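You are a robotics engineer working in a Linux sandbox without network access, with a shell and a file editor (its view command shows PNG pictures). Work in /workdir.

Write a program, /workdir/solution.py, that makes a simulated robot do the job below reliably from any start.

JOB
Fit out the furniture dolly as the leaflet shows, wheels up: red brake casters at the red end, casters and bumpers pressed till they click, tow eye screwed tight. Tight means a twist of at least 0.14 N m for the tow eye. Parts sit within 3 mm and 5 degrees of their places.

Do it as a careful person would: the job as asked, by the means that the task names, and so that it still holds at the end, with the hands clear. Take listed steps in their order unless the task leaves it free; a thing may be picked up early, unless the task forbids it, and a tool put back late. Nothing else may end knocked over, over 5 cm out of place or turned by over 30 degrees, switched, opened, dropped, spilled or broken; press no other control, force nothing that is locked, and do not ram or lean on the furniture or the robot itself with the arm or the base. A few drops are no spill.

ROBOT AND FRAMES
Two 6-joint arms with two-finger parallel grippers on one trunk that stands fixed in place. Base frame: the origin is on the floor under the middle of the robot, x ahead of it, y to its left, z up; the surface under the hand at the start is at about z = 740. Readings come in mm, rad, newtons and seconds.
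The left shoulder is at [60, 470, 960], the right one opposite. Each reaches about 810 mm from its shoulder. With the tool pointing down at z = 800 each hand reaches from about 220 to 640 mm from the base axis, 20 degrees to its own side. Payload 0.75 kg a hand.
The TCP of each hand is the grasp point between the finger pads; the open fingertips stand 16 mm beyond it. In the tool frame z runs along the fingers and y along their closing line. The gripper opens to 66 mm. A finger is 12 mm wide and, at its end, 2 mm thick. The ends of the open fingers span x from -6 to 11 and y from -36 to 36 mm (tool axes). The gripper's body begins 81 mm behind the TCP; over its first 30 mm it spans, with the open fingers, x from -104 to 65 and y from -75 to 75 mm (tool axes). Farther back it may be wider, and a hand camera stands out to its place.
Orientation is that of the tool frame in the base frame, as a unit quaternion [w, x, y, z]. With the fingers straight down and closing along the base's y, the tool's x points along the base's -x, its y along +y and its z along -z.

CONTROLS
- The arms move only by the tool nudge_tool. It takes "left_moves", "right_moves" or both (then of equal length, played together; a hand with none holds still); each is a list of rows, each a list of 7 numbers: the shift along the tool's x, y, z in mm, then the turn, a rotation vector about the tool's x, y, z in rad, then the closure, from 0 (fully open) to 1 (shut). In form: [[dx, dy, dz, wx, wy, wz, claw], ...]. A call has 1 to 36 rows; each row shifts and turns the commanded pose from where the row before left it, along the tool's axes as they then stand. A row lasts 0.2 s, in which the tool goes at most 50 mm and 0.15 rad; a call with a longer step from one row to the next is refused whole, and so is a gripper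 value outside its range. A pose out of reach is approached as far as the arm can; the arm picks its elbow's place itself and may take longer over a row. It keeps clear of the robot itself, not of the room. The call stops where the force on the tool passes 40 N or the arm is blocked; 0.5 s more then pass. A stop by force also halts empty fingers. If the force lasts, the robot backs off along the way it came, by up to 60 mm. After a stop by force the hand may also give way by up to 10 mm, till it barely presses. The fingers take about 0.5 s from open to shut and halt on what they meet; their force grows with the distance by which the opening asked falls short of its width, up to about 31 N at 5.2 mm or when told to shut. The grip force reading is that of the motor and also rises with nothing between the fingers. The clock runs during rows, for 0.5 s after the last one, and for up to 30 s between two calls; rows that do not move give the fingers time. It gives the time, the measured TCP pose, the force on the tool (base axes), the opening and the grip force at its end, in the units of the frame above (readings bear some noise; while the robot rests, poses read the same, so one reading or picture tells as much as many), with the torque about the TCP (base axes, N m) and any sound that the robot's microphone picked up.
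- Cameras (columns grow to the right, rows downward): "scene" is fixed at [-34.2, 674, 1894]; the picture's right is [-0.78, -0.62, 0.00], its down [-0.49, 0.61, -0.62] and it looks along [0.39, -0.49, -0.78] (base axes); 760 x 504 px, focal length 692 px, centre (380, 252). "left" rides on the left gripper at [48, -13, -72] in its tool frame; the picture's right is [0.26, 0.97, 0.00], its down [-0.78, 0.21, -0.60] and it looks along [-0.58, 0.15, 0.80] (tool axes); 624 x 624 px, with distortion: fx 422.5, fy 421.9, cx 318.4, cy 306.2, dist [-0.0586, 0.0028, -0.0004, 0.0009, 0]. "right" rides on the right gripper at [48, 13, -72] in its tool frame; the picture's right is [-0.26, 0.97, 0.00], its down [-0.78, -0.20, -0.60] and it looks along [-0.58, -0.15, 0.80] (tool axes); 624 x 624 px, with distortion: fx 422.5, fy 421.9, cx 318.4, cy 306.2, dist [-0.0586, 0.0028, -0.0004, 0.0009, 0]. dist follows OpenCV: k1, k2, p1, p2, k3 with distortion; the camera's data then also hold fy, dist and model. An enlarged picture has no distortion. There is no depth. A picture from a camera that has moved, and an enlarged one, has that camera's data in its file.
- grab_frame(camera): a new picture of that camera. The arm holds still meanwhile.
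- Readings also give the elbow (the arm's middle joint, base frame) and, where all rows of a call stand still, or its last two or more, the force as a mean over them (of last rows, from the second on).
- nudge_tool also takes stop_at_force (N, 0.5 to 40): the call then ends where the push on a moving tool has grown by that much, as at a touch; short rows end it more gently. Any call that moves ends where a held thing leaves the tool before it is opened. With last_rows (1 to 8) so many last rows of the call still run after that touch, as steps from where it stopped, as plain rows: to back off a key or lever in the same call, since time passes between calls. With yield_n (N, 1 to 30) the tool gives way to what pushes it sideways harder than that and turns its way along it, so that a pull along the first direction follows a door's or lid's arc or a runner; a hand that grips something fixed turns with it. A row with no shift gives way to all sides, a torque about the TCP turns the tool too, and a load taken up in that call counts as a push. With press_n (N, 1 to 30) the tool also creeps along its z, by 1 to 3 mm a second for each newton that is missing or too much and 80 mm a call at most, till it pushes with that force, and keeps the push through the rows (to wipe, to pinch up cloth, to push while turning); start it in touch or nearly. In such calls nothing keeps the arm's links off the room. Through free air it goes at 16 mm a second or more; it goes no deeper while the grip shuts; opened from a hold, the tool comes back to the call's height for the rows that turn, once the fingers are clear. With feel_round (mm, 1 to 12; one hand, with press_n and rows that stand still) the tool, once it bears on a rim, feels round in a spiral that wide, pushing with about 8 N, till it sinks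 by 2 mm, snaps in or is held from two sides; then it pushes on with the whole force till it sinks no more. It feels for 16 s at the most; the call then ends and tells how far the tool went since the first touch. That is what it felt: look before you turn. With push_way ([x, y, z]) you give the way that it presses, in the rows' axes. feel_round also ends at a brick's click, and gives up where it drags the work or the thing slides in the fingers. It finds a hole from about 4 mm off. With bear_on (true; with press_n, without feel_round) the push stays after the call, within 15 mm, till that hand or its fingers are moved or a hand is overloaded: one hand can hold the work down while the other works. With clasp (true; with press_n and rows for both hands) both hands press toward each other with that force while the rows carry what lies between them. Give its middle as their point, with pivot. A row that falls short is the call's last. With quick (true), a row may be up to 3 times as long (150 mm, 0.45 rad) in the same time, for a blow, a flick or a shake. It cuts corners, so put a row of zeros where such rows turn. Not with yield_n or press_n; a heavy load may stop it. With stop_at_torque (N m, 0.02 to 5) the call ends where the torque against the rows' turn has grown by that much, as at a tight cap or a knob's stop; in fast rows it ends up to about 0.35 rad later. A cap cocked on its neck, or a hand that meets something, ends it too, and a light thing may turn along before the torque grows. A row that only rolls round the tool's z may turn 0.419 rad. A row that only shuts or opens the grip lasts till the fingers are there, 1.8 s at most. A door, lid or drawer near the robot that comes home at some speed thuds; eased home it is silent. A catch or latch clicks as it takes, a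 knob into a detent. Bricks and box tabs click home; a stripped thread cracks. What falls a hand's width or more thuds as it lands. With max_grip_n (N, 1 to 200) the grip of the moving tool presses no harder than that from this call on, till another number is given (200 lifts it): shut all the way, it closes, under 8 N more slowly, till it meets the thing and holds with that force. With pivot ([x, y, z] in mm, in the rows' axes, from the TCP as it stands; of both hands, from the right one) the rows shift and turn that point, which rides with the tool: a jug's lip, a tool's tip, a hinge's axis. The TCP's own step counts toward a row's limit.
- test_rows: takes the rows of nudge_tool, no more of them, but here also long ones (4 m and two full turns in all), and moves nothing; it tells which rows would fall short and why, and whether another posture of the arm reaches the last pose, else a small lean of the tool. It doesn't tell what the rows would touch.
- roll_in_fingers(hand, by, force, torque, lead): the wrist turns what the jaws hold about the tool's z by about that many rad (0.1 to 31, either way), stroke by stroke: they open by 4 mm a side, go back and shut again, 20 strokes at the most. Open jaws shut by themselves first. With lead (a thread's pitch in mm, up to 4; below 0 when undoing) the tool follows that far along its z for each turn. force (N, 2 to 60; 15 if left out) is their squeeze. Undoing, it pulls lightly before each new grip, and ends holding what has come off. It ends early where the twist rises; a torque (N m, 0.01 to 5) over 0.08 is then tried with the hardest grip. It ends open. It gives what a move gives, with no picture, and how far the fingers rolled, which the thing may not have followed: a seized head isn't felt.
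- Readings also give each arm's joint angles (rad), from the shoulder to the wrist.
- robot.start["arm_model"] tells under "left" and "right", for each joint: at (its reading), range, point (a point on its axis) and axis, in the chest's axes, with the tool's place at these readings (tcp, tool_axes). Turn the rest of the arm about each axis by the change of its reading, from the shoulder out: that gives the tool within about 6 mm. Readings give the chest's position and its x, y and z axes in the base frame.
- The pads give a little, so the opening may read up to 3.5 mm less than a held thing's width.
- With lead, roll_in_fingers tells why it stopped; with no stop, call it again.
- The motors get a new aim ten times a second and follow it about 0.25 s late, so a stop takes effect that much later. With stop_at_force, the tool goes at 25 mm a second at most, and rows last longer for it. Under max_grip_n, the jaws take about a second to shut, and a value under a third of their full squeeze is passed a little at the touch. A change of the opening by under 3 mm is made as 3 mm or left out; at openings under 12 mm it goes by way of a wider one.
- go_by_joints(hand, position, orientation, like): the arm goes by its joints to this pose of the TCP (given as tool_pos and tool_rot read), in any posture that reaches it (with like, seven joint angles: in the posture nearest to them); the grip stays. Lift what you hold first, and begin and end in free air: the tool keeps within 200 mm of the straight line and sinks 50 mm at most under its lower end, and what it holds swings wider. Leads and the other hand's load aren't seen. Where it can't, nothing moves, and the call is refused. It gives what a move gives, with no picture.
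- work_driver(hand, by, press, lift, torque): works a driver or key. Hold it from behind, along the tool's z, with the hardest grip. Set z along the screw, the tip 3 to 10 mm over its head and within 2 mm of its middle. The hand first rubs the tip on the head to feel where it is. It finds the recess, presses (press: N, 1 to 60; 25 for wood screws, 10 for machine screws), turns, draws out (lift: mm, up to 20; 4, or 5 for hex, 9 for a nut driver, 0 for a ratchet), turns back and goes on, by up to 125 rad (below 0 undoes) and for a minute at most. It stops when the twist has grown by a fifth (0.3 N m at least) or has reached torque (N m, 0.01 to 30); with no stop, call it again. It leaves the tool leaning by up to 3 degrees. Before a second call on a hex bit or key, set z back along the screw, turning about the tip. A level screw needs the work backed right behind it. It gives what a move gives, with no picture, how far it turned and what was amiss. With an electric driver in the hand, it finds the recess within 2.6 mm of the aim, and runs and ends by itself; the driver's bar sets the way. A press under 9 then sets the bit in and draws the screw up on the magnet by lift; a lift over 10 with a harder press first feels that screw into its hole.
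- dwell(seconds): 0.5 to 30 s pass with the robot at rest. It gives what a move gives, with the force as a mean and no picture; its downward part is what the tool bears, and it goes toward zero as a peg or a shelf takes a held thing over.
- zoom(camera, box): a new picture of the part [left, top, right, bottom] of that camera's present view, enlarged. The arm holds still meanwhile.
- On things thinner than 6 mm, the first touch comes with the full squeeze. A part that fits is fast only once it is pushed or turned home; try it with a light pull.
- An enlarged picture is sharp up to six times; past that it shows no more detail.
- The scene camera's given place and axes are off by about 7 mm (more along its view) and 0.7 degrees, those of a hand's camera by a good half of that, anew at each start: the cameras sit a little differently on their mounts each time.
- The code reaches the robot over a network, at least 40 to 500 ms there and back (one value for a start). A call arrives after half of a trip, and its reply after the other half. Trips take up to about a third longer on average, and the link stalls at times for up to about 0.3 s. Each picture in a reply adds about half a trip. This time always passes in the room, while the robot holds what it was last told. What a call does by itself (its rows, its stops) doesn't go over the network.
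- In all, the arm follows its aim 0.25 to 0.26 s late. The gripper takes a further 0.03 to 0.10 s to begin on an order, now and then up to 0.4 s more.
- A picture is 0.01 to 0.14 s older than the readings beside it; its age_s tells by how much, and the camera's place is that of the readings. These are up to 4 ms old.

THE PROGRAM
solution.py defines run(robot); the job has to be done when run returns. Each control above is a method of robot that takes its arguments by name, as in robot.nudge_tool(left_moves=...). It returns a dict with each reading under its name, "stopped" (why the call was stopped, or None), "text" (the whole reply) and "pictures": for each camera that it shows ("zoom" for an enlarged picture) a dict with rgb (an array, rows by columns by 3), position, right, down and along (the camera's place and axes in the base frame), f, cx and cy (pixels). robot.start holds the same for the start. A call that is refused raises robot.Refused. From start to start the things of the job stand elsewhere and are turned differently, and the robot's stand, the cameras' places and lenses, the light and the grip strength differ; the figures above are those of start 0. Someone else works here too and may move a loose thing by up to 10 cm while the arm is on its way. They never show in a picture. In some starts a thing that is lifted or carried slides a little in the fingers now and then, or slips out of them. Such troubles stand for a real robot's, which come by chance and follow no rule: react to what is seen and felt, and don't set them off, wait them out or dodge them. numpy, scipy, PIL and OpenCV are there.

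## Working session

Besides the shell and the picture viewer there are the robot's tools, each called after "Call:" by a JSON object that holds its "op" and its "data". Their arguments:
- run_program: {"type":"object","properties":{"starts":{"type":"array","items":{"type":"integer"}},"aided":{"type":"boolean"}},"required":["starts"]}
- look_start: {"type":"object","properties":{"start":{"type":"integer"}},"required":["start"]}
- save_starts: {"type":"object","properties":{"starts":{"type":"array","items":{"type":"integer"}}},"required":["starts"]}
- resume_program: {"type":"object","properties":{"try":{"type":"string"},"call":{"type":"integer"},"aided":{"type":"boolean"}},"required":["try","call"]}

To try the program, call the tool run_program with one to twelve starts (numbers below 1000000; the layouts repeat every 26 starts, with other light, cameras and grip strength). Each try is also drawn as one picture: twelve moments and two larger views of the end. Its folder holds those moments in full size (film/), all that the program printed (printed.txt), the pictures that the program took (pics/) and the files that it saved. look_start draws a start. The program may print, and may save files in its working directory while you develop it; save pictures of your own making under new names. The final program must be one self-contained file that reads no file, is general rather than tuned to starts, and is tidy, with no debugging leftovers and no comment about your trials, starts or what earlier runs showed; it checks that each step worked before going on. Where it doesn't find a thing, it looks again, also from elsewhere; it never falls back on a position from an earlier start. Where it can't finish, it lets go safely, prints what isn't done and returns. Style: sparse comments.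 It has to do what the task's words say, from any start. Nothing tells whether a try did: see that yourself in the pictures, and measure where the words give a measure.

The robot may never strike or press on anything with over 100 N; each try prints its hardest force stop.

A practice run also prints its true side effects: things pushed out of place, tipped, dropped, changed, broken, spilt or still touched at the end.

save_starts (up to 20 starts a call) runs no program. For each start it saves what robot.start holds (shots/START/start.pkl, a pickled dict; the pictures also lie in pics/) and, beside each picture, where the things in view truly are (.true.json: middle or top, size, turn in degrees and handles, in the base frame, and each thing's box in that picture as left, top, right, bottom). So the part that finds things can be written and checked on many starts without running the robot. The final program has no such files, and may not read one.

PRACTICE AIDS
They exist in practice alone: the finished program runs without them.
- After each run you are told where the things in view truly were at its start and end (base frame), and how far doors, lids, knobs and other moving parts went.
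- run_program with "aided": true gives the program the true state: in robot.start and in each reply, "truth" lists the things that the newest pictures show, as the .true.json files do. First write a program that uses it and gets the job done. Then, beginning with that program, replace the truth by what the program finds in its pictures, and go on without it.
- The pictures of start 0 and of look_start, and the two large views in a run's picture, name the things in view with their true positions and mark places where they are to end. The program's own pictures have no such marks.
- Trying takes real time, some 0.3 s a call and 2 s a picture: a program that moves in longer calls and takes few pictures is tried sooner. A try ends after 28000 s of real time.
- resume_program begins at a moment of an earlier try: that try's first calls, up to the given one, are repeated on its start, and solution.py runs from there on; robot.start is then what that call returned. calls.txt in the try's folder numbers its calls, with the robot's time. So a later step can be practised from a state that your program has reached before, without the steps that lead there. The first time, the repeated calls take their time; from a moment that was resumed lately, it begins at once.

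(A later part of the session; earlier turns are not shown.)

```bash
cd /workdir; ls; wc -l src/*.py; cat tools/mk.sh
```

```text
__pycache__
exp
pics
runs
shots
solution.py
src
start0
tools
   160 src/a_geom.py
   258 src/b_model.py
    87 src/c_parts.py
   187 src/d_arm.py
   207 src/e_body.py
   213 src/f_search.py
   247 src/g_world.py
   364 src/h_plan.py
   335 src/i_eyes.py
   429 src/j_hands.py
   224 src/k_job.py
  2711 total
#!/bin/bash
# mk.sh [python line...] : dev build
cd /workdir; cat src/[a-x]_*.py exp/trace.py > solution.py; for l in "$@"; do echo "$l" >> solution.py; done; python3 -m py_compile solution.py; python3 -m pyflakes solution.py 2>/dev/null | head
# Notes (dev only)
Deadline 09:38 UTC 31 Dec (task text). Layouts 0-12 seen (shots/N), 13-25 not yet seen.
```

```bash
cd /workdir; cat src/j_hands.py
```

```text
# ---------------------------------------------------------------- taking, placing, pressing and screwing

# How far a part enters its seat, and how far its leading end lies below its origin.
ENTRY = {"bumper": PIN_HEIGHT, "bushing": SHANK, "eye": EYE_SHANK, "plain caster": STEM, "brake caster": STEM}
TIP = {**ENTRY, "bumper": 0.0}
HOVER, RISE = 5.0, 6.0                     # how far over its hole a part is lined up, and the run-up above that
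DITHER = [(r * math.cos(a * DEG), r * math.sin(a * DEG)) for r, angles in ((0, (0, 0)), (1.6, (0, 180, 90, 270)), (0, (0,)),
                                                                           (3, (30, 210, 90, 270, 150, 330))) for a in angles]
BEARING = 5.8                              # N as read; with less, a hand that stands still is only held by its joints' friction
PRESSES = (11, 17, 22, 27, 32)             # N, one after the other until the part clicks
TIGHT = 0.42                               # N m as read, the joint's friction included
PITCH = 1.25


class Slid(Exception):
    """The part has moved in the fingers so far that its way has to be planned anew."""


class Fitter(Looker):
    def grasp(self, thing, goals, mounting):
        """Grip a part by the hand and grip that suit where it is going; gives the arm."""
        body, world = self.body, self.world
        cost, hand, grip = Route(world, thing, goals(), mounting).first()
        arm = self.arms[hand] if np.isfinite(cost) else self.nearer_arm(thing.middle)
        picture = self.overlook(arm, thing.middle, like=(thing.pose @ grip.tool).R)
        self.review(picture)
        self.confirm(picture, thing)
        cost, hand, grip = Route(world, thing, goals(), mounting).first()
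        if not np.isfinite(cost):
            raise Trouble(f"the {thing.kind} cannot be reached")
        arm, target = self.arms[hand], thing.pose @ grip.tool
        self.make_room_for(arm)
        wide = Relief(world.heights(thing)).cost(arm, [thing.pose.moved(EZ * 14)], [Grip(grip.tool, OPENING)])[0, 0] < 0.4
        arm.claw = 0.0 if wide else 1 - grip.gape / OPENING
        body.follow({arm: self.way_to(arm, target.moved(EZ * 41)) + [target.moved(EZ * 16)]})
        fit = self.see(body.photo(hand), thing, 9)
        thing.failed.append((hand, target.R))
        unmoved = fit.score > 0.4 and norm(gap(fit.pose, thing.pose) * (1, 1, 1, 30, 30, 30)) < 4.5
        if not good(thing.kind, fit) and not unmoved:
            body.follow({arm: [arm.tool.moved(EZ * 40)]})
            raise Trouble(f"the {thing.kind} is not between the fingers")
        world.settle(thing, fit.pose)
        target = thing.pose @ grip.tool
        arm.claw = 1 - grip.gape / OPENING
        body.follow({arm: [target.moved(EZ * 10), target]})
        body.trim(arm, target, PINCH, sideways=1.3)
        body.grip(0, arm)
        if abs(arm.opening - grip.width) > 3.5:
            body.grip(grip.gape, arm)
            body.follow({arm: [arm.tool.moved(EZ * 50)]})
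            raise Trouble(f"the {thing.kind} was not gripped well")
        self.loads[hand] = thing, grip.slid(grip.tool @ Pose((target.inv() @ arm.tool).p * (1, 0, 1)))
        return arm

    def take(self, thing, goals, mounting):
        arm = self.grasp(thing, goals, mounting)
        self.lift(arm, ENTRY[thing.kind] + 14 if tilt_of(thing.pose.R) < 20 * DEG else 35)
        self.check_load(arm, self.body.photo(arm.name))
        thing.failed.pop()

    def lift(self, arm, height):
        """Raise a held part. In the frame a little is tried first, and one that sticks there is let go."""
        start, thing = arm.tool, self.carried(arm.name)
        if self.world.on_frame(self.held_pose(arm).p):
            self.body.follow({arm: [start.moved(EZ * 15)]})
            if arm.tool.p[2] < start.p[2] + 6:
                self.let_go(arm, start @ self.loads[arm.name][1].tool.inv())
                raise Trouble(f"the {thing.kind} sticks")
        self.body.follow({arm: [start.moved(EZ * height)]})

    def let_go(self, arm, pose):
        thing, grip = self.loads.pop(arm.name)
        self.body.grip(grip.gape, arm)
        self.world.settle(thing, pose)
        self.body.follow({arm: [arm.tool.moved(EZ * 30 - arm.tool.R[:, 2] * 18)]})

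    def hold_at(self, arm, pose):
        """The tool's pose that has the held part at this pose. An upright eye is held plumb, to be turned."""
        thing, grip = self.loads[arm.name]
        tool = pose @ grip.tool
        if thing.kind == "eye" and np.isfinite(grip.mount_cost) and tilt_of(pose.R) < DEG:
            return tool.turned(swing(tool.R[:, 2], -EZ), pose @ (-EZ * EYE_SHANK))
        return tool

    def held_pose(self, arm):
        return arm.tool @ self.loads[arm.name][1].tool.inv()

    def height_over(self, arm, goal):
        return self.held_pose(arm).p[2] - goal.p[2]

    def lower(self, arm, goal, height, force=0.0, rise=0.0):
        """Lead the held part to a height over its goal, first up by `rise`, and push; gives the height that it got to."""
        start = self.height_over(arm, goal) + rise
        steps = np.linspace(start, height, 2 + int(abs(start - height) / 5))
        path = [arm.solve(self.hold_at(arm, goal.moved(EZ * step))) for step in ([start, *steps] if rise else steps[1:])]
        return self.push_along(arm, goal, path, force)

    def push_along(self, arm, goal, path, force):
        stopped = self.body.play({arm: arm.rows(path, -EZ * force, self.held_pose(arm).p) + arm.still(2)})
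        if stopped and (force < PRESSES[0] or "left the tool" in stopped):
            raise (Trouble if "left the tool" in stopped else Lost)(stopped)
        return self.height_over(arm, goal)

    def stir(self, arm, goal):
        """Push lightly while the waist and the wrist lead the part's tip round a small circle."""
        tip = self.held_pose(arm) @ (-EZ * TIP[self.carried(arm.name).kind])
        steer = np.linalg.pinv(arm.jacobian(arm.q, tip)[:2] * (1, 0, 0, 1, 1, 0))
        circle = [2.2 * vec(math.cos(angle), math.sin(angle)) for angle in np.arange(12) * math.pi / 6]
        return self.push_along(arm, goal, [arm.q + steer @ shift for shift in [*circle, vec(0, 0)]], 2)

    def wriggle(self, arm, goal):
        """Turn the held part a little about its axis, where it is; gives the goal turned likewise."""
        thing, grip = self.loads[arm.name]
        held, angles = self.held_pose(arm), vec(-1.25, 1.25, -1, 1, -0.5, 0.5) * TWIST * DEG
        poses = [goal.moved(EZ * 12).turned(turn(EZ * angle)) for angle in angles]
        cost = Relief(self.world.heights(thing)).cost(arm, poses, [grip.narrowed()], 0)[:, 0]
        if not np.isfinite(cost.min()):
            return goal
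        spins = turns(EZ, np.linspace(0, angles[(cost + 1 / np.abs(angles)).argmin()], 9)[1:])
        self.push_along(arm, goal, [arm.solve(self.hold_at(arm, held.turned(R))) for R in spins], 1.5)
        return goal.turned(spins[-1])

    def feel_down(self, arm, goal, height, gently=False):
        """Lower the held part a little at a time, until it is at a height or rests on something; gives its height."""
        at, stalls, force = self.height_over(arm, goal), 0, 0.0
        while at > height + 1 and stalls < (1 if gently else 2) and force < 7 and not (gently and arm.force[2] > 1.5 * BEARING):
            step = min(arm.stride, at - height + 1)
            before, at = at, self.lower(arm, goal, at - step, force)
            stalls, force = (0, 0.0) if before - at > 0.4 * step else (stalls + (arm.force[2] > BEARING), force + 1.5)
        return at

    def peck(self, arm, goal, rim, depth):
        """Come down on a hole's rim as rehearsed and feel on for some depth; gives the height."""
        self.lower(arm, goal, rim - 1 - arm.stride, rise=RISE)
        return self.feel_down(arm, goal, rim - depth)

    def sight(self, arm, hole, doubt=0.3):
        """Look at the held part and its hole; tells whether the frame or block with the hole is seen."""
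        picture = self.body.photo(arm.name)
        if hole.block:
            fit = self.see(picture, hole.block, 8)
            seen = fit.score > 0.35
            self.world.settle(hole.block, fit.pose if seen else hole.block.pose)
        else:
            seen = self.check_frame(picture, doubt)
        if self.check_load(arm, picture):
            raise Slid
        return seen

    def approach(self, arm, hole, height):
        """Stop on the way to a hole where the held part hides the least of what tells its place, and look."""
        thing, grip = self.loads[arm.name]
        picture, relief = self.body.develop(arm.name, self.body.first_pictures[arm.name]), Relief(self.world.heights(thing))
        shape, base = SHAPES[hole.block.kind if hole.block else "frame"], hole.carrier

        def blur(pose):
            tool = self.hold_at(arm, pose)
            points = pose @ part_points(thing.kind)
            if (points[:, 2] < relief.levels[1][2][0][cells_of(points)]).any():
                return np.inf
            picture.pose = tool @ arm.mount()
            edges = Edges(picture, shape, base, [(SHAPES[thing.kind], pose)])
            pixels, slopes = pixel_slopes(picture, edges, base)
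            information = slopes.T @ (slopes * (edges.weight * picture.shows(pixels))[:, None])
            cov = np.linalg.inv(information + np.linalg.inv(about(spread(4, 0.5), base.p - picture.pose.p)))
            return math.sqrt(np.trace(about(cov, hole.pose.p - base.p)[:2, :2])) + 0.1 * relief.cost(arm, [pose], [grip], 0)[0, 0]

        places = [hole.pose.moved((x, y, height + 28)) for x, y in itertools.product((0, -35, 35), repeat=2)]
        self.travel(arm, self.hold_at(arm, min(places, key=blur)))
        if not self.sight(arm, hole, 1.5):
            raise Lost("the place for a part is not where it was")
        self.body.follow({arm: [self.hold_at(arm, hole.pose.moved(EZ * rise)) for rise in (height + 22, height + 2)]})

    def line_up(self, arm, hole, height, offset):
        """Bring the held part over its hole by sight, and rehearse the way down; gives the goal aimed at."""
        for _ in range(3):
            self.sight(arm, hole)
            goal = hole.pose.moved((*offset, 0))
            want = self.hold_at(arm, goal.moved(EZ * height))
            if not np.isfinite(arm.strain(want.R, want.p)):
                raise Slid
            miss = gap(want, arm.tool)
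            for _ in range(2):
                self.lower(arm, goal, height, rise=RISE)
                arm.rested_freely()
            if norm(miss[:2]) < 4 and norm(miss[3:]) < 4 * DEG:
                break
        return goal

    def enter(self, arm, goal):
        """Start the held part into its hole, unless it is in already; gives the goal as it is felt then."""
        kind, hole, held = self.carried(arm.name).kind, Hole(self.world, goal), self.held_pose(arm)
        rim, depth = ENTRY[kind], {"bushing": 3.2, "eye": 4}.get(kind, 9)
        if norm((held.p - goal.p)[:2]) < 8 and held.p[2] < goal.p[2] + rim - depth:
            return flat(*held.p[:2], held.yaw, goal.p[2])
        self.approach(arm, hole, rim + HOVER)
        for offset in DITHER:
            goal = self.line_up(arm, hole, rim + HOVER, offset)
            height = self.peck(arm, goal, rim, depth + 3)
            # Stirring would swing the smaller parts in the fingers.
            if height > rim - depth and kind not in ("bushing", "eye"):
                self.stir(arm, goal)
                height = self.feel_down(arm, goal, rim - depth - 3)
            if height < rim - depth:
                return goal.moved((self.held_pose(arm).p - goal.p) * (1, 1, 0))
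            self.body.follow({arm: [self.hold_at(arm, goal.moved(EZ * (rim + HOVER + 4)))]})
        raise Trouble(f"the {kind} does not go into its hole")

    def ease_down(self, arm, goal):
        """Set a bushing straight by sight, and twist it where it binds, for a push would wedge it; gives the goal as it is then."""
        for _ in range(5):
            self.check_load(arm, self.body.photo(arm.name))
            held, height = self.held_pose(arm), self.height_over(arm, goal)
            goal = flat(*(held @ (-EZ * min(height + 3, SHANK)))[:2], held.yaw, goal.p[2])
            if tilt_of(held.R) > 3 * DEG:
                self.lower(arm, goal, height)
            if self.feel_down(arm, goal, 2, gently=True) < 6:
                break
            goal = self.wriggle(arm, goal)
            if self.feel_down(arm, goal, 2) < 6:
                break
        return goal

    def stand_in(self, arm, goal):
        """Leave the held part standing in a hole; tells whether it was felt to go all the way down."""
        goal = self.enter(arm, goal)
        if self.carried(arm.name).kind == "bushing":
            goal = self.ease_down(arm, goal)
        else:
            self.feel_down(arm, goal, 2)
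        height = self.height_over(arm, goal)
        self.let_go(arm, goal.moved(EZ * height * (height > 6)))
        return height < 6

    def set_down(self, arm, pose):
        """Leave the held part at a resting place."""
        thing = self.carried(arm.name)
        if not self.world.in_hole(thing, pose):
            self.travel(arm, self.hold_at(arm, pose.moved(EZ * 14)))
            if self.check_load(arm, self.body.photo(arm.name)):
                raise Slid
            self.body.trim(arm, self.hold_at(arm, pose.moved(EZ * 10)), sideways=3, upright=4)
            self.feel_down(arm, pose, -3, gently=True)
            self.let_go(arm, pose)
        else:
            self.stand_in(arm, pose)

    def sits(self, arm, thing, seat):
        """How far above its seat a part is seen to sit; None if it is not there, or not straight."""
        picture = self.body.photo(arm.name)
        self.check_frame(picture)
        pose = Pose(self.body.frame @ seat.point, turn(EZ * thing.pose.yaw))
        fits = [self.see(picture, thing, 3, pose.moved(EZ * rise), spread((0.7, 0.7, 4), 1.5, 6)) for rise in (0, 8, 16)]
        fit = max(fits, key=lambda fit: fit.score)
        if fit.score > GOOD_SCORE.get(thing.kind, 0.6) - 0.1 and tilt_of(fit.pose.R) < 6 * DEG and norm((fit.pose.p - pose.p)[:2]) < 3.5:
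            return fit.pose.p[2] - pose.p[2]

    def drop_in(self, arm, goal, seat):
        thing = self.carried(arm.name)
        felt, height = self.stand_in(arm, goal), self.sits(arm, thing, seat)
        return felt if height is None else height < 3

    def press_home(self, arm, goal, seat):
        thing, clicks = self.carried(arm.name), self.body.clicks
        goal = self.enter(arm, goal)
        height = self.lower(arm, goal, min(self.height_over(arm, goal), 1), 4)
        for force in PRESSES:
            if self.body.clicks > clicks or height < -7:
                break
            height = self.lower(arm, goal, max(height - 2, 0) if height > 3 else height - 0.5, force)
        thing.clicked |= self.body.clicks > clicks
        self.let_go(arm, goal)
        height = self.sits(arm, thing, seat)
        return thing.clicked and (height is None or height < 5)

    def start_eye(self, arm, goal):
        """Put the eye's tip into the insert and turn it till the thread takes; gives the goal as it is then."""
        hole, above = Hole(self.world, goal), EYE_SHANK + HOVER
        self.approach(arm, hole, above)
        # A touch on the rail beside the insert tells the height that the eye must sink below.
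        goal = self.line_up(arm, hole, above, self.body.frame.R[:2, 0] * 12)
        rim = self.peck(arm, goal, EYE_SHANK, 9)
        for offset in DITHER:
            self.body.follow({arm: [self.hold_at(arm, pose.moved(EZ * (rim + HOVER + 4))) for pose in (goal, hole.pose)]})
            goal = self.line_up(arm, hole, rim + HOVER, offset)
            self.peck(arm, goal, rim, 5)
            for _ in range(2):
                height = self.push_along(arm, goal, arm.rolled(2.75), 2)
            goal = flat(*goal.p[:2], self.held_pose(arm).yaw, goal.p[2])
            if height < rim - 2.8:
                return goal
        raise Trouble("the eye does not go into the insert")

    def screw_in(self, arm, goal, seat):
        """Start the eye's thread, then turn it half a turn at a time until it is tight."""
        body, thing = self.body, self.carried(arm.name)
        goal = min(spun(goal, 5), key=lambda pose: abs(arm.solve(self.hold_at(arm, pose))[5] * arm.signs[5] + 2.7))
        goal = self.start_eye(arm, goal)
        del self.loads[arm.name]
        body.grip(52, arm)
        self.world.settle(thing, goal.moved(EZ * 7))
        body.follow({arm: [arm.tool.moved(EZ * 14)]})
        return self.tighten(arm, thing, seat)

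    def screw_on(self, thing, seat):
        """Go on with an eye that already stands in the insert."""
        arm = self.nearer_arm(thing.pose.p)
        self.make_room_for(arm)
        self.travel(arm, Pose(thing.pose.p + EZ * 55, downward(heading(thing.pose.p - arm.shoulder))), 58)
        return self.tighten(arm, thing, seat)

    def see_eye_in(self, arm, thing, seat):
        """Find how the eye stands in the insert; gives its height, or None if it does not stand there."""
        picture = self.body.photo(arm.name)
        if not self.check_frame(picture):
            raise Lost("the frame is not where it was")
        axis = self.body.frame @ seat.point
        guesses = [pose for rise in (0, 3.5, 7) for pose in spun(Pose(axis + EZ * rise), 8, 180)]
        fit = find_eye(picture, guesses, 1.5, self.world.scene(thing), spread((0.7, 0.7, 2.5), 1.5, 5))
        if good("eye", fit) and norm((fit.pose.p - axis)[:2]) < 3.5:
            self.world.settle(thing, flat(*axis[:2], fit.pose.yaw, fit.pose.p[2]))
            return fit.pose.p[2] - axis[2]

    def tighten(self, arm, thing, seat):
        body, height, sure = self.body, 7.0, False
        for _ in range(24):
            height = height if sure else self.see_eye_in(arm, thing, seat)
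            if height is None:
                break
            # The fingers close across the ring, the wrist as far back as it goes.
            axis = body.frame @ seat.point
            holds = [Pose(axis + EZ * (height + 34.5), downward(thing.pose.yaw + k * math.pi)) for k in range(2)]
            hold = min(holds, key=lambda pose: abs(arm.solve(pose)[5] * arm.signs[5] + 1.55))
            body.follow({arm: [hold]})
            body.trim(arm, hold, sideways=1.5, upright=2.5, tries=3)
            body.grip(0, arm)
            start, sure = arm.roll, 2.5 < arm.opening < 10
            tight = sure and self.wind(arm, min(start + math.pi, 3.0), 2.0 * (height > 6))
            body.grip(52, arm)
            height = max(height - (arm.roll - start) * PITCH / (2 * math.pi), 0)
            self.world.settle(thing, flat(*axis[:2], arm.tool.yaw if sure else thing.pose.yaw, axis[2] + height))
            if tight:
                body.follow({arm: [arm.tool.moved(EZ * 20)]})
                height, sure = self.see_eye_in(arm, thing, seat), False
                if height is None or height < 2.5:
                    body.follow({arm: [arm.tool.moved(EZ * 30)]})
                    return True
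        self.last_seen = thing.middle
        self.world.things.remove(thing)
        raise Trouble("the eye does not come tight")

    def wind(self, arm, end, sink):
        """Roll the wrist on to an angle; tells whether the eye came tight before that."""
        while arm.roll < end - 0.25:
            if not self.body.play({arm: arm.rows(arm.rolled(end - arm.roll, sink)) + arm.still(1)}, stop_at_torque=0.1):
                break
            for _ in range(30):
                self.body.play({arm: arm.twist(0.022) + arm.still(1)})
                if arm.torque[2] > TIGHT:
                    self.body.play({arm: arm.twist(-0.035) + arm.still(1)})
                    return True
                if arm.roll > 3.02:
                    break
        return False

    def hand_over(self, giver, pose, taken):
        body, taker = self.body, self.arms[OTHER[giver.name]]
        thing, given = self.loads[giver.name]
        self.make_room_for(giver)
        self.travel(giver, self.hold_at(giver, pose))
        if self.check_load(giver, body.photo(giver.name)):
            raise Slid
        target = self.held_pose(giver) @ taken.tool
        way = target.R[:, 2]
        self.travel(taker, target.moved(-way * 95 + EY * SIDE[taker.name] * 40), OPENING)
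        seen = self.held_pose(giver)
        for back, play in ((55, 14), (18, 7)):
            body.follow({taker: [(seen @ taken.tool).moved(-way * back)]})
            picture = body.photo(taker.name)
            fit = locate(picture, SHAPES[thing.kind], [seen], spread(play / 2, 3), play * 3.5, backdrop=None)
            if fit.score < 0.35:
                body.follow({taker: [target.moved(-way * 95)]})
                raise Trouble(f"the {thing.kind} is not seen in the other hand")
            seen, taker.claw = fit.pose, 1 - taken.gape / OPENING
        target = seen @ taken.tool
        body.follow({taker: [target]})
        body.trim(taker, target, PINCH, sideways=1.3)
        body.grip(0, taker)
        leaving = giver if abs(taker.opening - taken.width) < 3.5 else taker
        if leaving is giver:
            self.loads = {taker.name: (thing, taken)}
        body.grip((given if leaving is giver else taken).gape, leaving)
        back = leaving.tool.moved(-leaving.tool.R[:, 2] * 70)
        body.follow({leaving: [back, back.moved(EY * SIDE[leaving.name] * 50 + EZ * 20)]})
        self.send(WAIT, [leaving.name])
        if leaving is taker:
            raise Trouble(f"the {thing.kind} was not gripped well")
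        self.check_load(taker, body.photo(taker.name))

    def slide_frame(self, shift):
        """Take the frame by its rails with both hands and draw it along the table."""
        body, arms = self.body, list(self.arms.values())
        self.make_room_for(arms[0])
        for arm in arms:
            tool = shift.grips[arm.name].tool
            self.travel(arm, (body.frame @ tool).moved(EZ * 40), OPENING)
            if not self.check_frame(body.photo(arm.name), 1.5) or norm(body.frame.p - shift.path[0].p) > 9:
                raise Lost("the frame is not where it was")
            frame = body.frame
            body.follow({arm: [(frame @ tool).moved(EZ * 20)]})
            body.trim(arm, (frame @ tool).moved(EZ * 18), PINCH, sideways=1.2, upright=3)
            body.follow({arm: [frame @ tool]})
            body.trim(arm, frame @ tool, PINCH, sideways=2.5, upright=2.5)
        body.grip(0, *arms)
        if all(abs(arm.opening - 54) < 4 for arm in arms):
            holds = {arm: shift.path[0].inv() @ arm.tool for arm in arms}
            path = [a.toward(b, share) for a, b in zip(shift.path, shift.path[1:]) for share in (0.25, 0.5, 0.75, 1)]
            body.play({arm: arm.rows([arm.solve(frame @ holds[arm]) for frame in path]) + arm.still(2) for arm in arms})
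            ends = {arm: path[-1] @ holds[arm] for arm in arms}
            body.play({arm: arm.rows([arm.solve(ends[arm].moved((ends[arm].p - arm.tool.p) * (1, 1, 0)))]) + arm.still(2) for arm in arms})
            body.play({arm: arm.rows([arm.solve(ends[arm])]) + arm.still(1) for arm in arms})
            body.reset_frame(path[-1].moved(np.mean([arm.tool.p - ends[arm].p for arm in arms], 0)), 7, 3)
        body.grip(OPENING, *arms)
        body.follow({arm: [arm.tool.moved(EZ * 55)] for arm in arms})
        for arm in arms:
            self.see_frame(body.photo(arm.name))
        self.send(WAIT)
```

```bash
cd /workdir; cat src/k_job.py
```

```text
# ---------------------------------------------------------------- the job

LEEWAY = 44.0                              # mm by which a block may end out of its place


    """A part is nowhere to be found."""


class Job(Fitter):
    def __init__(self, robot):
        super().__init__(robot)
        self.steps = leaflet_steps()

    def open_seats(self):
        return [seat for step in self.steps for seat in step if not seat.thing]

    def bring(self, thing, goals, finish, mounting=True):
        """Carry a part to one of the poses that `goals` gives and do `finish` there."""
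        if thing not in map(self.carried, HANDS) and self.loads:
            self.empty_hands()
        for _ in range(9):
            if not self.loads:
                self.take(thing, goals, mounting)
            hand = next(iter(self.loads))
            arm = self.arms[hand]
            cost, step, pose, taken = Route(self.world, thing, goals(), mounting, self.loads[hand][1]).next(hand)
            if not np.isfinite(cost):
                break
            self.make_room_for(arm)
            with contextlib.suppress(Slid):
                if step == "goal":
                    return finish(arm, pose)
                if step == "rest":
                    self.set_down(arm, pose)
                else:
                    self.hand_over(arm, pose, taken)
        raise Trouble(f"there is no way for the {thing.kind}")

    def cheapest(self, seat):
        """The loose part that is easiest to bring to a seat, and the cost of that."""
        frame = self.body.frame
        things = self.world.loose(seat.kind)
        begun = [thing for thing in things if seat.holds(thing, frame)]
        things = [thing for thing in things if thing in map(self.carried, HANDS)] or begun or things
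        routes = [Route(self.world, thing, seat.goals(frame)) for thing in things]
        costs = [route.taking()[0] for route in routes]
        if min(costs) > RELAY + 1:
            costs = [route.first()[0] for route in routes]
        return min(costs) if borne(self.world, stacked([frame]), seat.point)[0] else np.inf, routes[np.argmin(costs)].thing

    def clear_away(self, things, area):
        world = self.world
        for thing in things:
            places = world.on_table(thing, avoid=area, count=30)
            places += [pose for hole in world.holes(thing.kind) if world.block_under(hole) and not area[cells_of(hole)]
                       for pose in spun(Pose(hole), 30)]
            if not places:
                raise Trouble("there is no room on the table")
            self.bring(thing, lambda: places, self.set_down, mounting=False)

    def draw_near(self, eye):
        """Where no hand can hold the eye plumb, draw its block a little nearer by it; tells whether that was done."""
        world, shoulder = self.world, self.nearer_arm(eye.pose.p).shoulder
        block, toward = world.block_under(eye.pose.p), (shoulder - eye.pose.p) * (1, 1, 0)
        if not block or norm(toward) < 592 or norm(block.pose.p - block.home.p) > LEEWAY - 12:
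            return False
        way = unit(toward) * min(norm(toward) - 560, LEEWAY - norm(block.pose.p - block.home.p))
        swept = widened(heights_of([(SHAPES[block.kind], block.pose.moved(way * share)) for share in (0.5, 1)]), 12) > TABLE
        self.clear_away([thing for thing in world.loose("bushing", "bumper") if not thing.body and not world.block_under(thing.pose.p)
                         and swept[cells_of(thing.pose @ part_points(thing.kind))].any()], swept)

        def goals():
            """The ring ends in line with the arm, so that the fingers may lean as they take its faces."""
            poses = [eye.pose.moved(way).turned(turn(EZ * angle * DEG)) for angle in range(-75, 76, 5)]
            return [pose for pose in poses if abs(pose.R[:, 0] @ unit(way)) > math.cos(27 * DEG)]

        arm = self.grasp(eye, goals, False)
        start, poses = self.held_pose(arm), goals()
        end = poses[Relief(world.heights(eye)).cost(arm, poses, [self.loads[arm.name][1].narrowed()], 0).argmin()]
        end, grip = Pose(start.p + way, turn(EZ * (end.yaw - eye.pose.yaw)) @ start.R), self.loads[arm.name][1]
        path = [arm.solve(start.toward(end, share) @ grip.tool) for share in np.linspace(0, 1, 17)[1:]]
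        self.push_along(arm, end, path, 0)
        world.settle(block, block.pose.moved((self.held_pose(arm).p - start.p) * (1, 1, 0)))
        self.let_go(arm, flat(*eye.pose.p[:2], self.held_pose(arm).yaw, eye.pose.p[2]))
        eye.failed.clear()
        return True

    def shift_frame(self, seat, cost):
        """Move the frame if that makes a seat much easier to fill; tells whether it did."""
        body, world, slot = self.body, self.world, Body.SLOTS["frame"]
        here = body.state[slot].copy()
        for shift in itertools.islice(shifts_for(world, seat, [other for other in self.open_seats() if other is not seat]), 10):
            if shift.find_grips(world) > 10:
                continue
            body.state[slot] = (*shift.path[-1].p[:2], shift.path[-1].yaw)
            gain = min(cost, TOO_HARD) - self.cheapest(seat)[0] - RELAY * (1 + len(shift.in_the_way))
            body.state[slot] = here
            if gain > 0:
                self.clear_away(shift.in_the_way, shift.swept())
                self.slide_frame(shift)
                return True
        return False

    def next_seat(self, step):
        """The farthest seat first, so that nothing is in the way; of the bumpers the nearer, before the frame is moved."""
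        def distance(seat):
            parts = self.world.loose(seat.kind)
            arms = [self.nearer_arm(thing.middle) for thing in parts]
            return min(norm(self.body.frame @ seat.point - arm.shoulder) for arm in arms)

        return (min if step[0].kind == "bumper" else max)((seat for seat in step if not seat.thing), key=distance)

    def fill_one(self, step):
        kind = step[0].kind
        if self.last_seen is not None:
            self.search(PARTS, [], [])
        for _ in range(2):
            if not self.world.loose(kind):
                self.search([kind], [], [])
        if not self.world.loose(kind):
            raise Gone(f"no {kind} is to be found")
        seat = self.next_seat(step)
        cost, thing = self.cheapest(seat)
        if not self.loads and (kind == "eye" and self.draw_near(thing) or cost > 7.5 and self.shift_frame(seat, cost)):
            return
        if not borne(self.world, stacked([self.body.frame]), seat.point)[0]:
            raise Trouble("the frame overhangs the table")
        fit = {"bushing": self.drop_in, "eye": self.screw_in}.get(kind, self.press_home)

        def goals():
            return seat.goals(self.body.frame)

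        # A part that already stands in its seat is worked on there, but taken out every third time.
        begun = not self.loads and seat.holds(thing, self.body.frame)
        seat.tries += begun
        if begun and kind == "eye":
            done = self.screw_on(thing, seat)
        elif begun and seat.tries % 3:
            done = fit(self.grasp(thing, goals, False), goals()[0], seat)
        else:
            done = self.bring(thing, goals, lambda arm, goal: fit(arm, goal, seat))
        if done:
            seat.thing, thing.fitted = thing, True
            thing.place(flat(*seat.point[:2], (self.body.frame.inv() @ thing.pose).yaw, seat.point[2]), self.body)

    def come_up(self):
        """After trouble: note a part that has slipped out, and raise the hands."""
        body = self.body
        for hand, (thing, grip) in list(self.loads.items()):
            arm = self.arms[hand]
            body.play({arm: arm.still(2)})
            if arm.opening < grip.width - 4.5:
                self.last_seen = self.held_pose(arm).p * (1, 1, 0) + EZ * TABLE
                self.world.things.remove(thing)
                del self.loads[hand]
            elif arm.tool.p[2] < 870:
                self.lift(arm, 35)
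        free = [arm for hand, arm in self.arms.items() if hand not in self.loads]
        body.follow({arm: [arm.tool.moved(EZ * np.clip(890 - arm.tool.p[2], 0, 60))] for arm in free})
        body.grip(OPENING, *free)

    def empty_hands(self):
        self.come_up()
        for hand in list(self.loads):
            self.lay_down(self.arms[hand])

    def lay_down(self, arm):
        """Put the held part back, or on the table in a way that it rests, or else as it is held."""
        thing, grip = self.loads[arm.name]
        stances = LOOKS[thing.kind].stances[thing.kind in CASTERS:] + [resting(thing.kind, -self.held_pose(arm).R[2])]
        relief = Relief(self.world.heights(thing))
        back = [thing.pose] * bool(not thing.body or self.world.in_hole(thing, thing.pose))
        for poses in itertools.chain([back], (self.world.on_table(thing, [stance], arms=[arm]) for stance in stances)):
            cost = relief.cost(arm, poses, [grip.narrowed()])[:, 0] if poses else [np.inf]
            if np.isfinite(min(cost)):
                self.make_room_for(arm)
                with contextlib.suppress(Trouble, Slid):
                    return self.set_down(arm, poses[np.argmin(cost)])
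                if arm.opening < grip.width - 4.5:
                    break
                self.lift(arm, 35)
        raise Trouble(f"the {thing.kind} cannot be put down")

    def work(self):
        self.survey()
        for step in self.steps:
            for _ in range(6 + 4 * len(step)):
                if all(seat.thing for seat in step):
                    break
                try:
                    self.fill_one(step)
                except Trouble as trouble:
                    self.recover(trouble)
            if not all(seat.thing for seat in step):
                return

    def recover(self, trouble):
        for _ in range(3):
            try:
                if isinstance(trouble, Lost):
                    self.come_up()
                    self.find_anew()
                    trouble = None
                return self.empty_hands()
            except Lost as lost:
                trouble = lost
            except Trouble:
                continue


def run(robot):
    job = Job(robot)
    try:
        job.work()
    except (Trouble, Gone, robot.Refused) as trouble:
        print("Stopped:", trouble)
    with contextlib.suppress(Trouble, robot.Refused):
        job.empty_hands()
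        job.send(WAIT)
    left = [seat.name for seat in job.open_seats()]
    print("Not done: " + "; ".join(left) if left else "The dolly is fitted out.")
```

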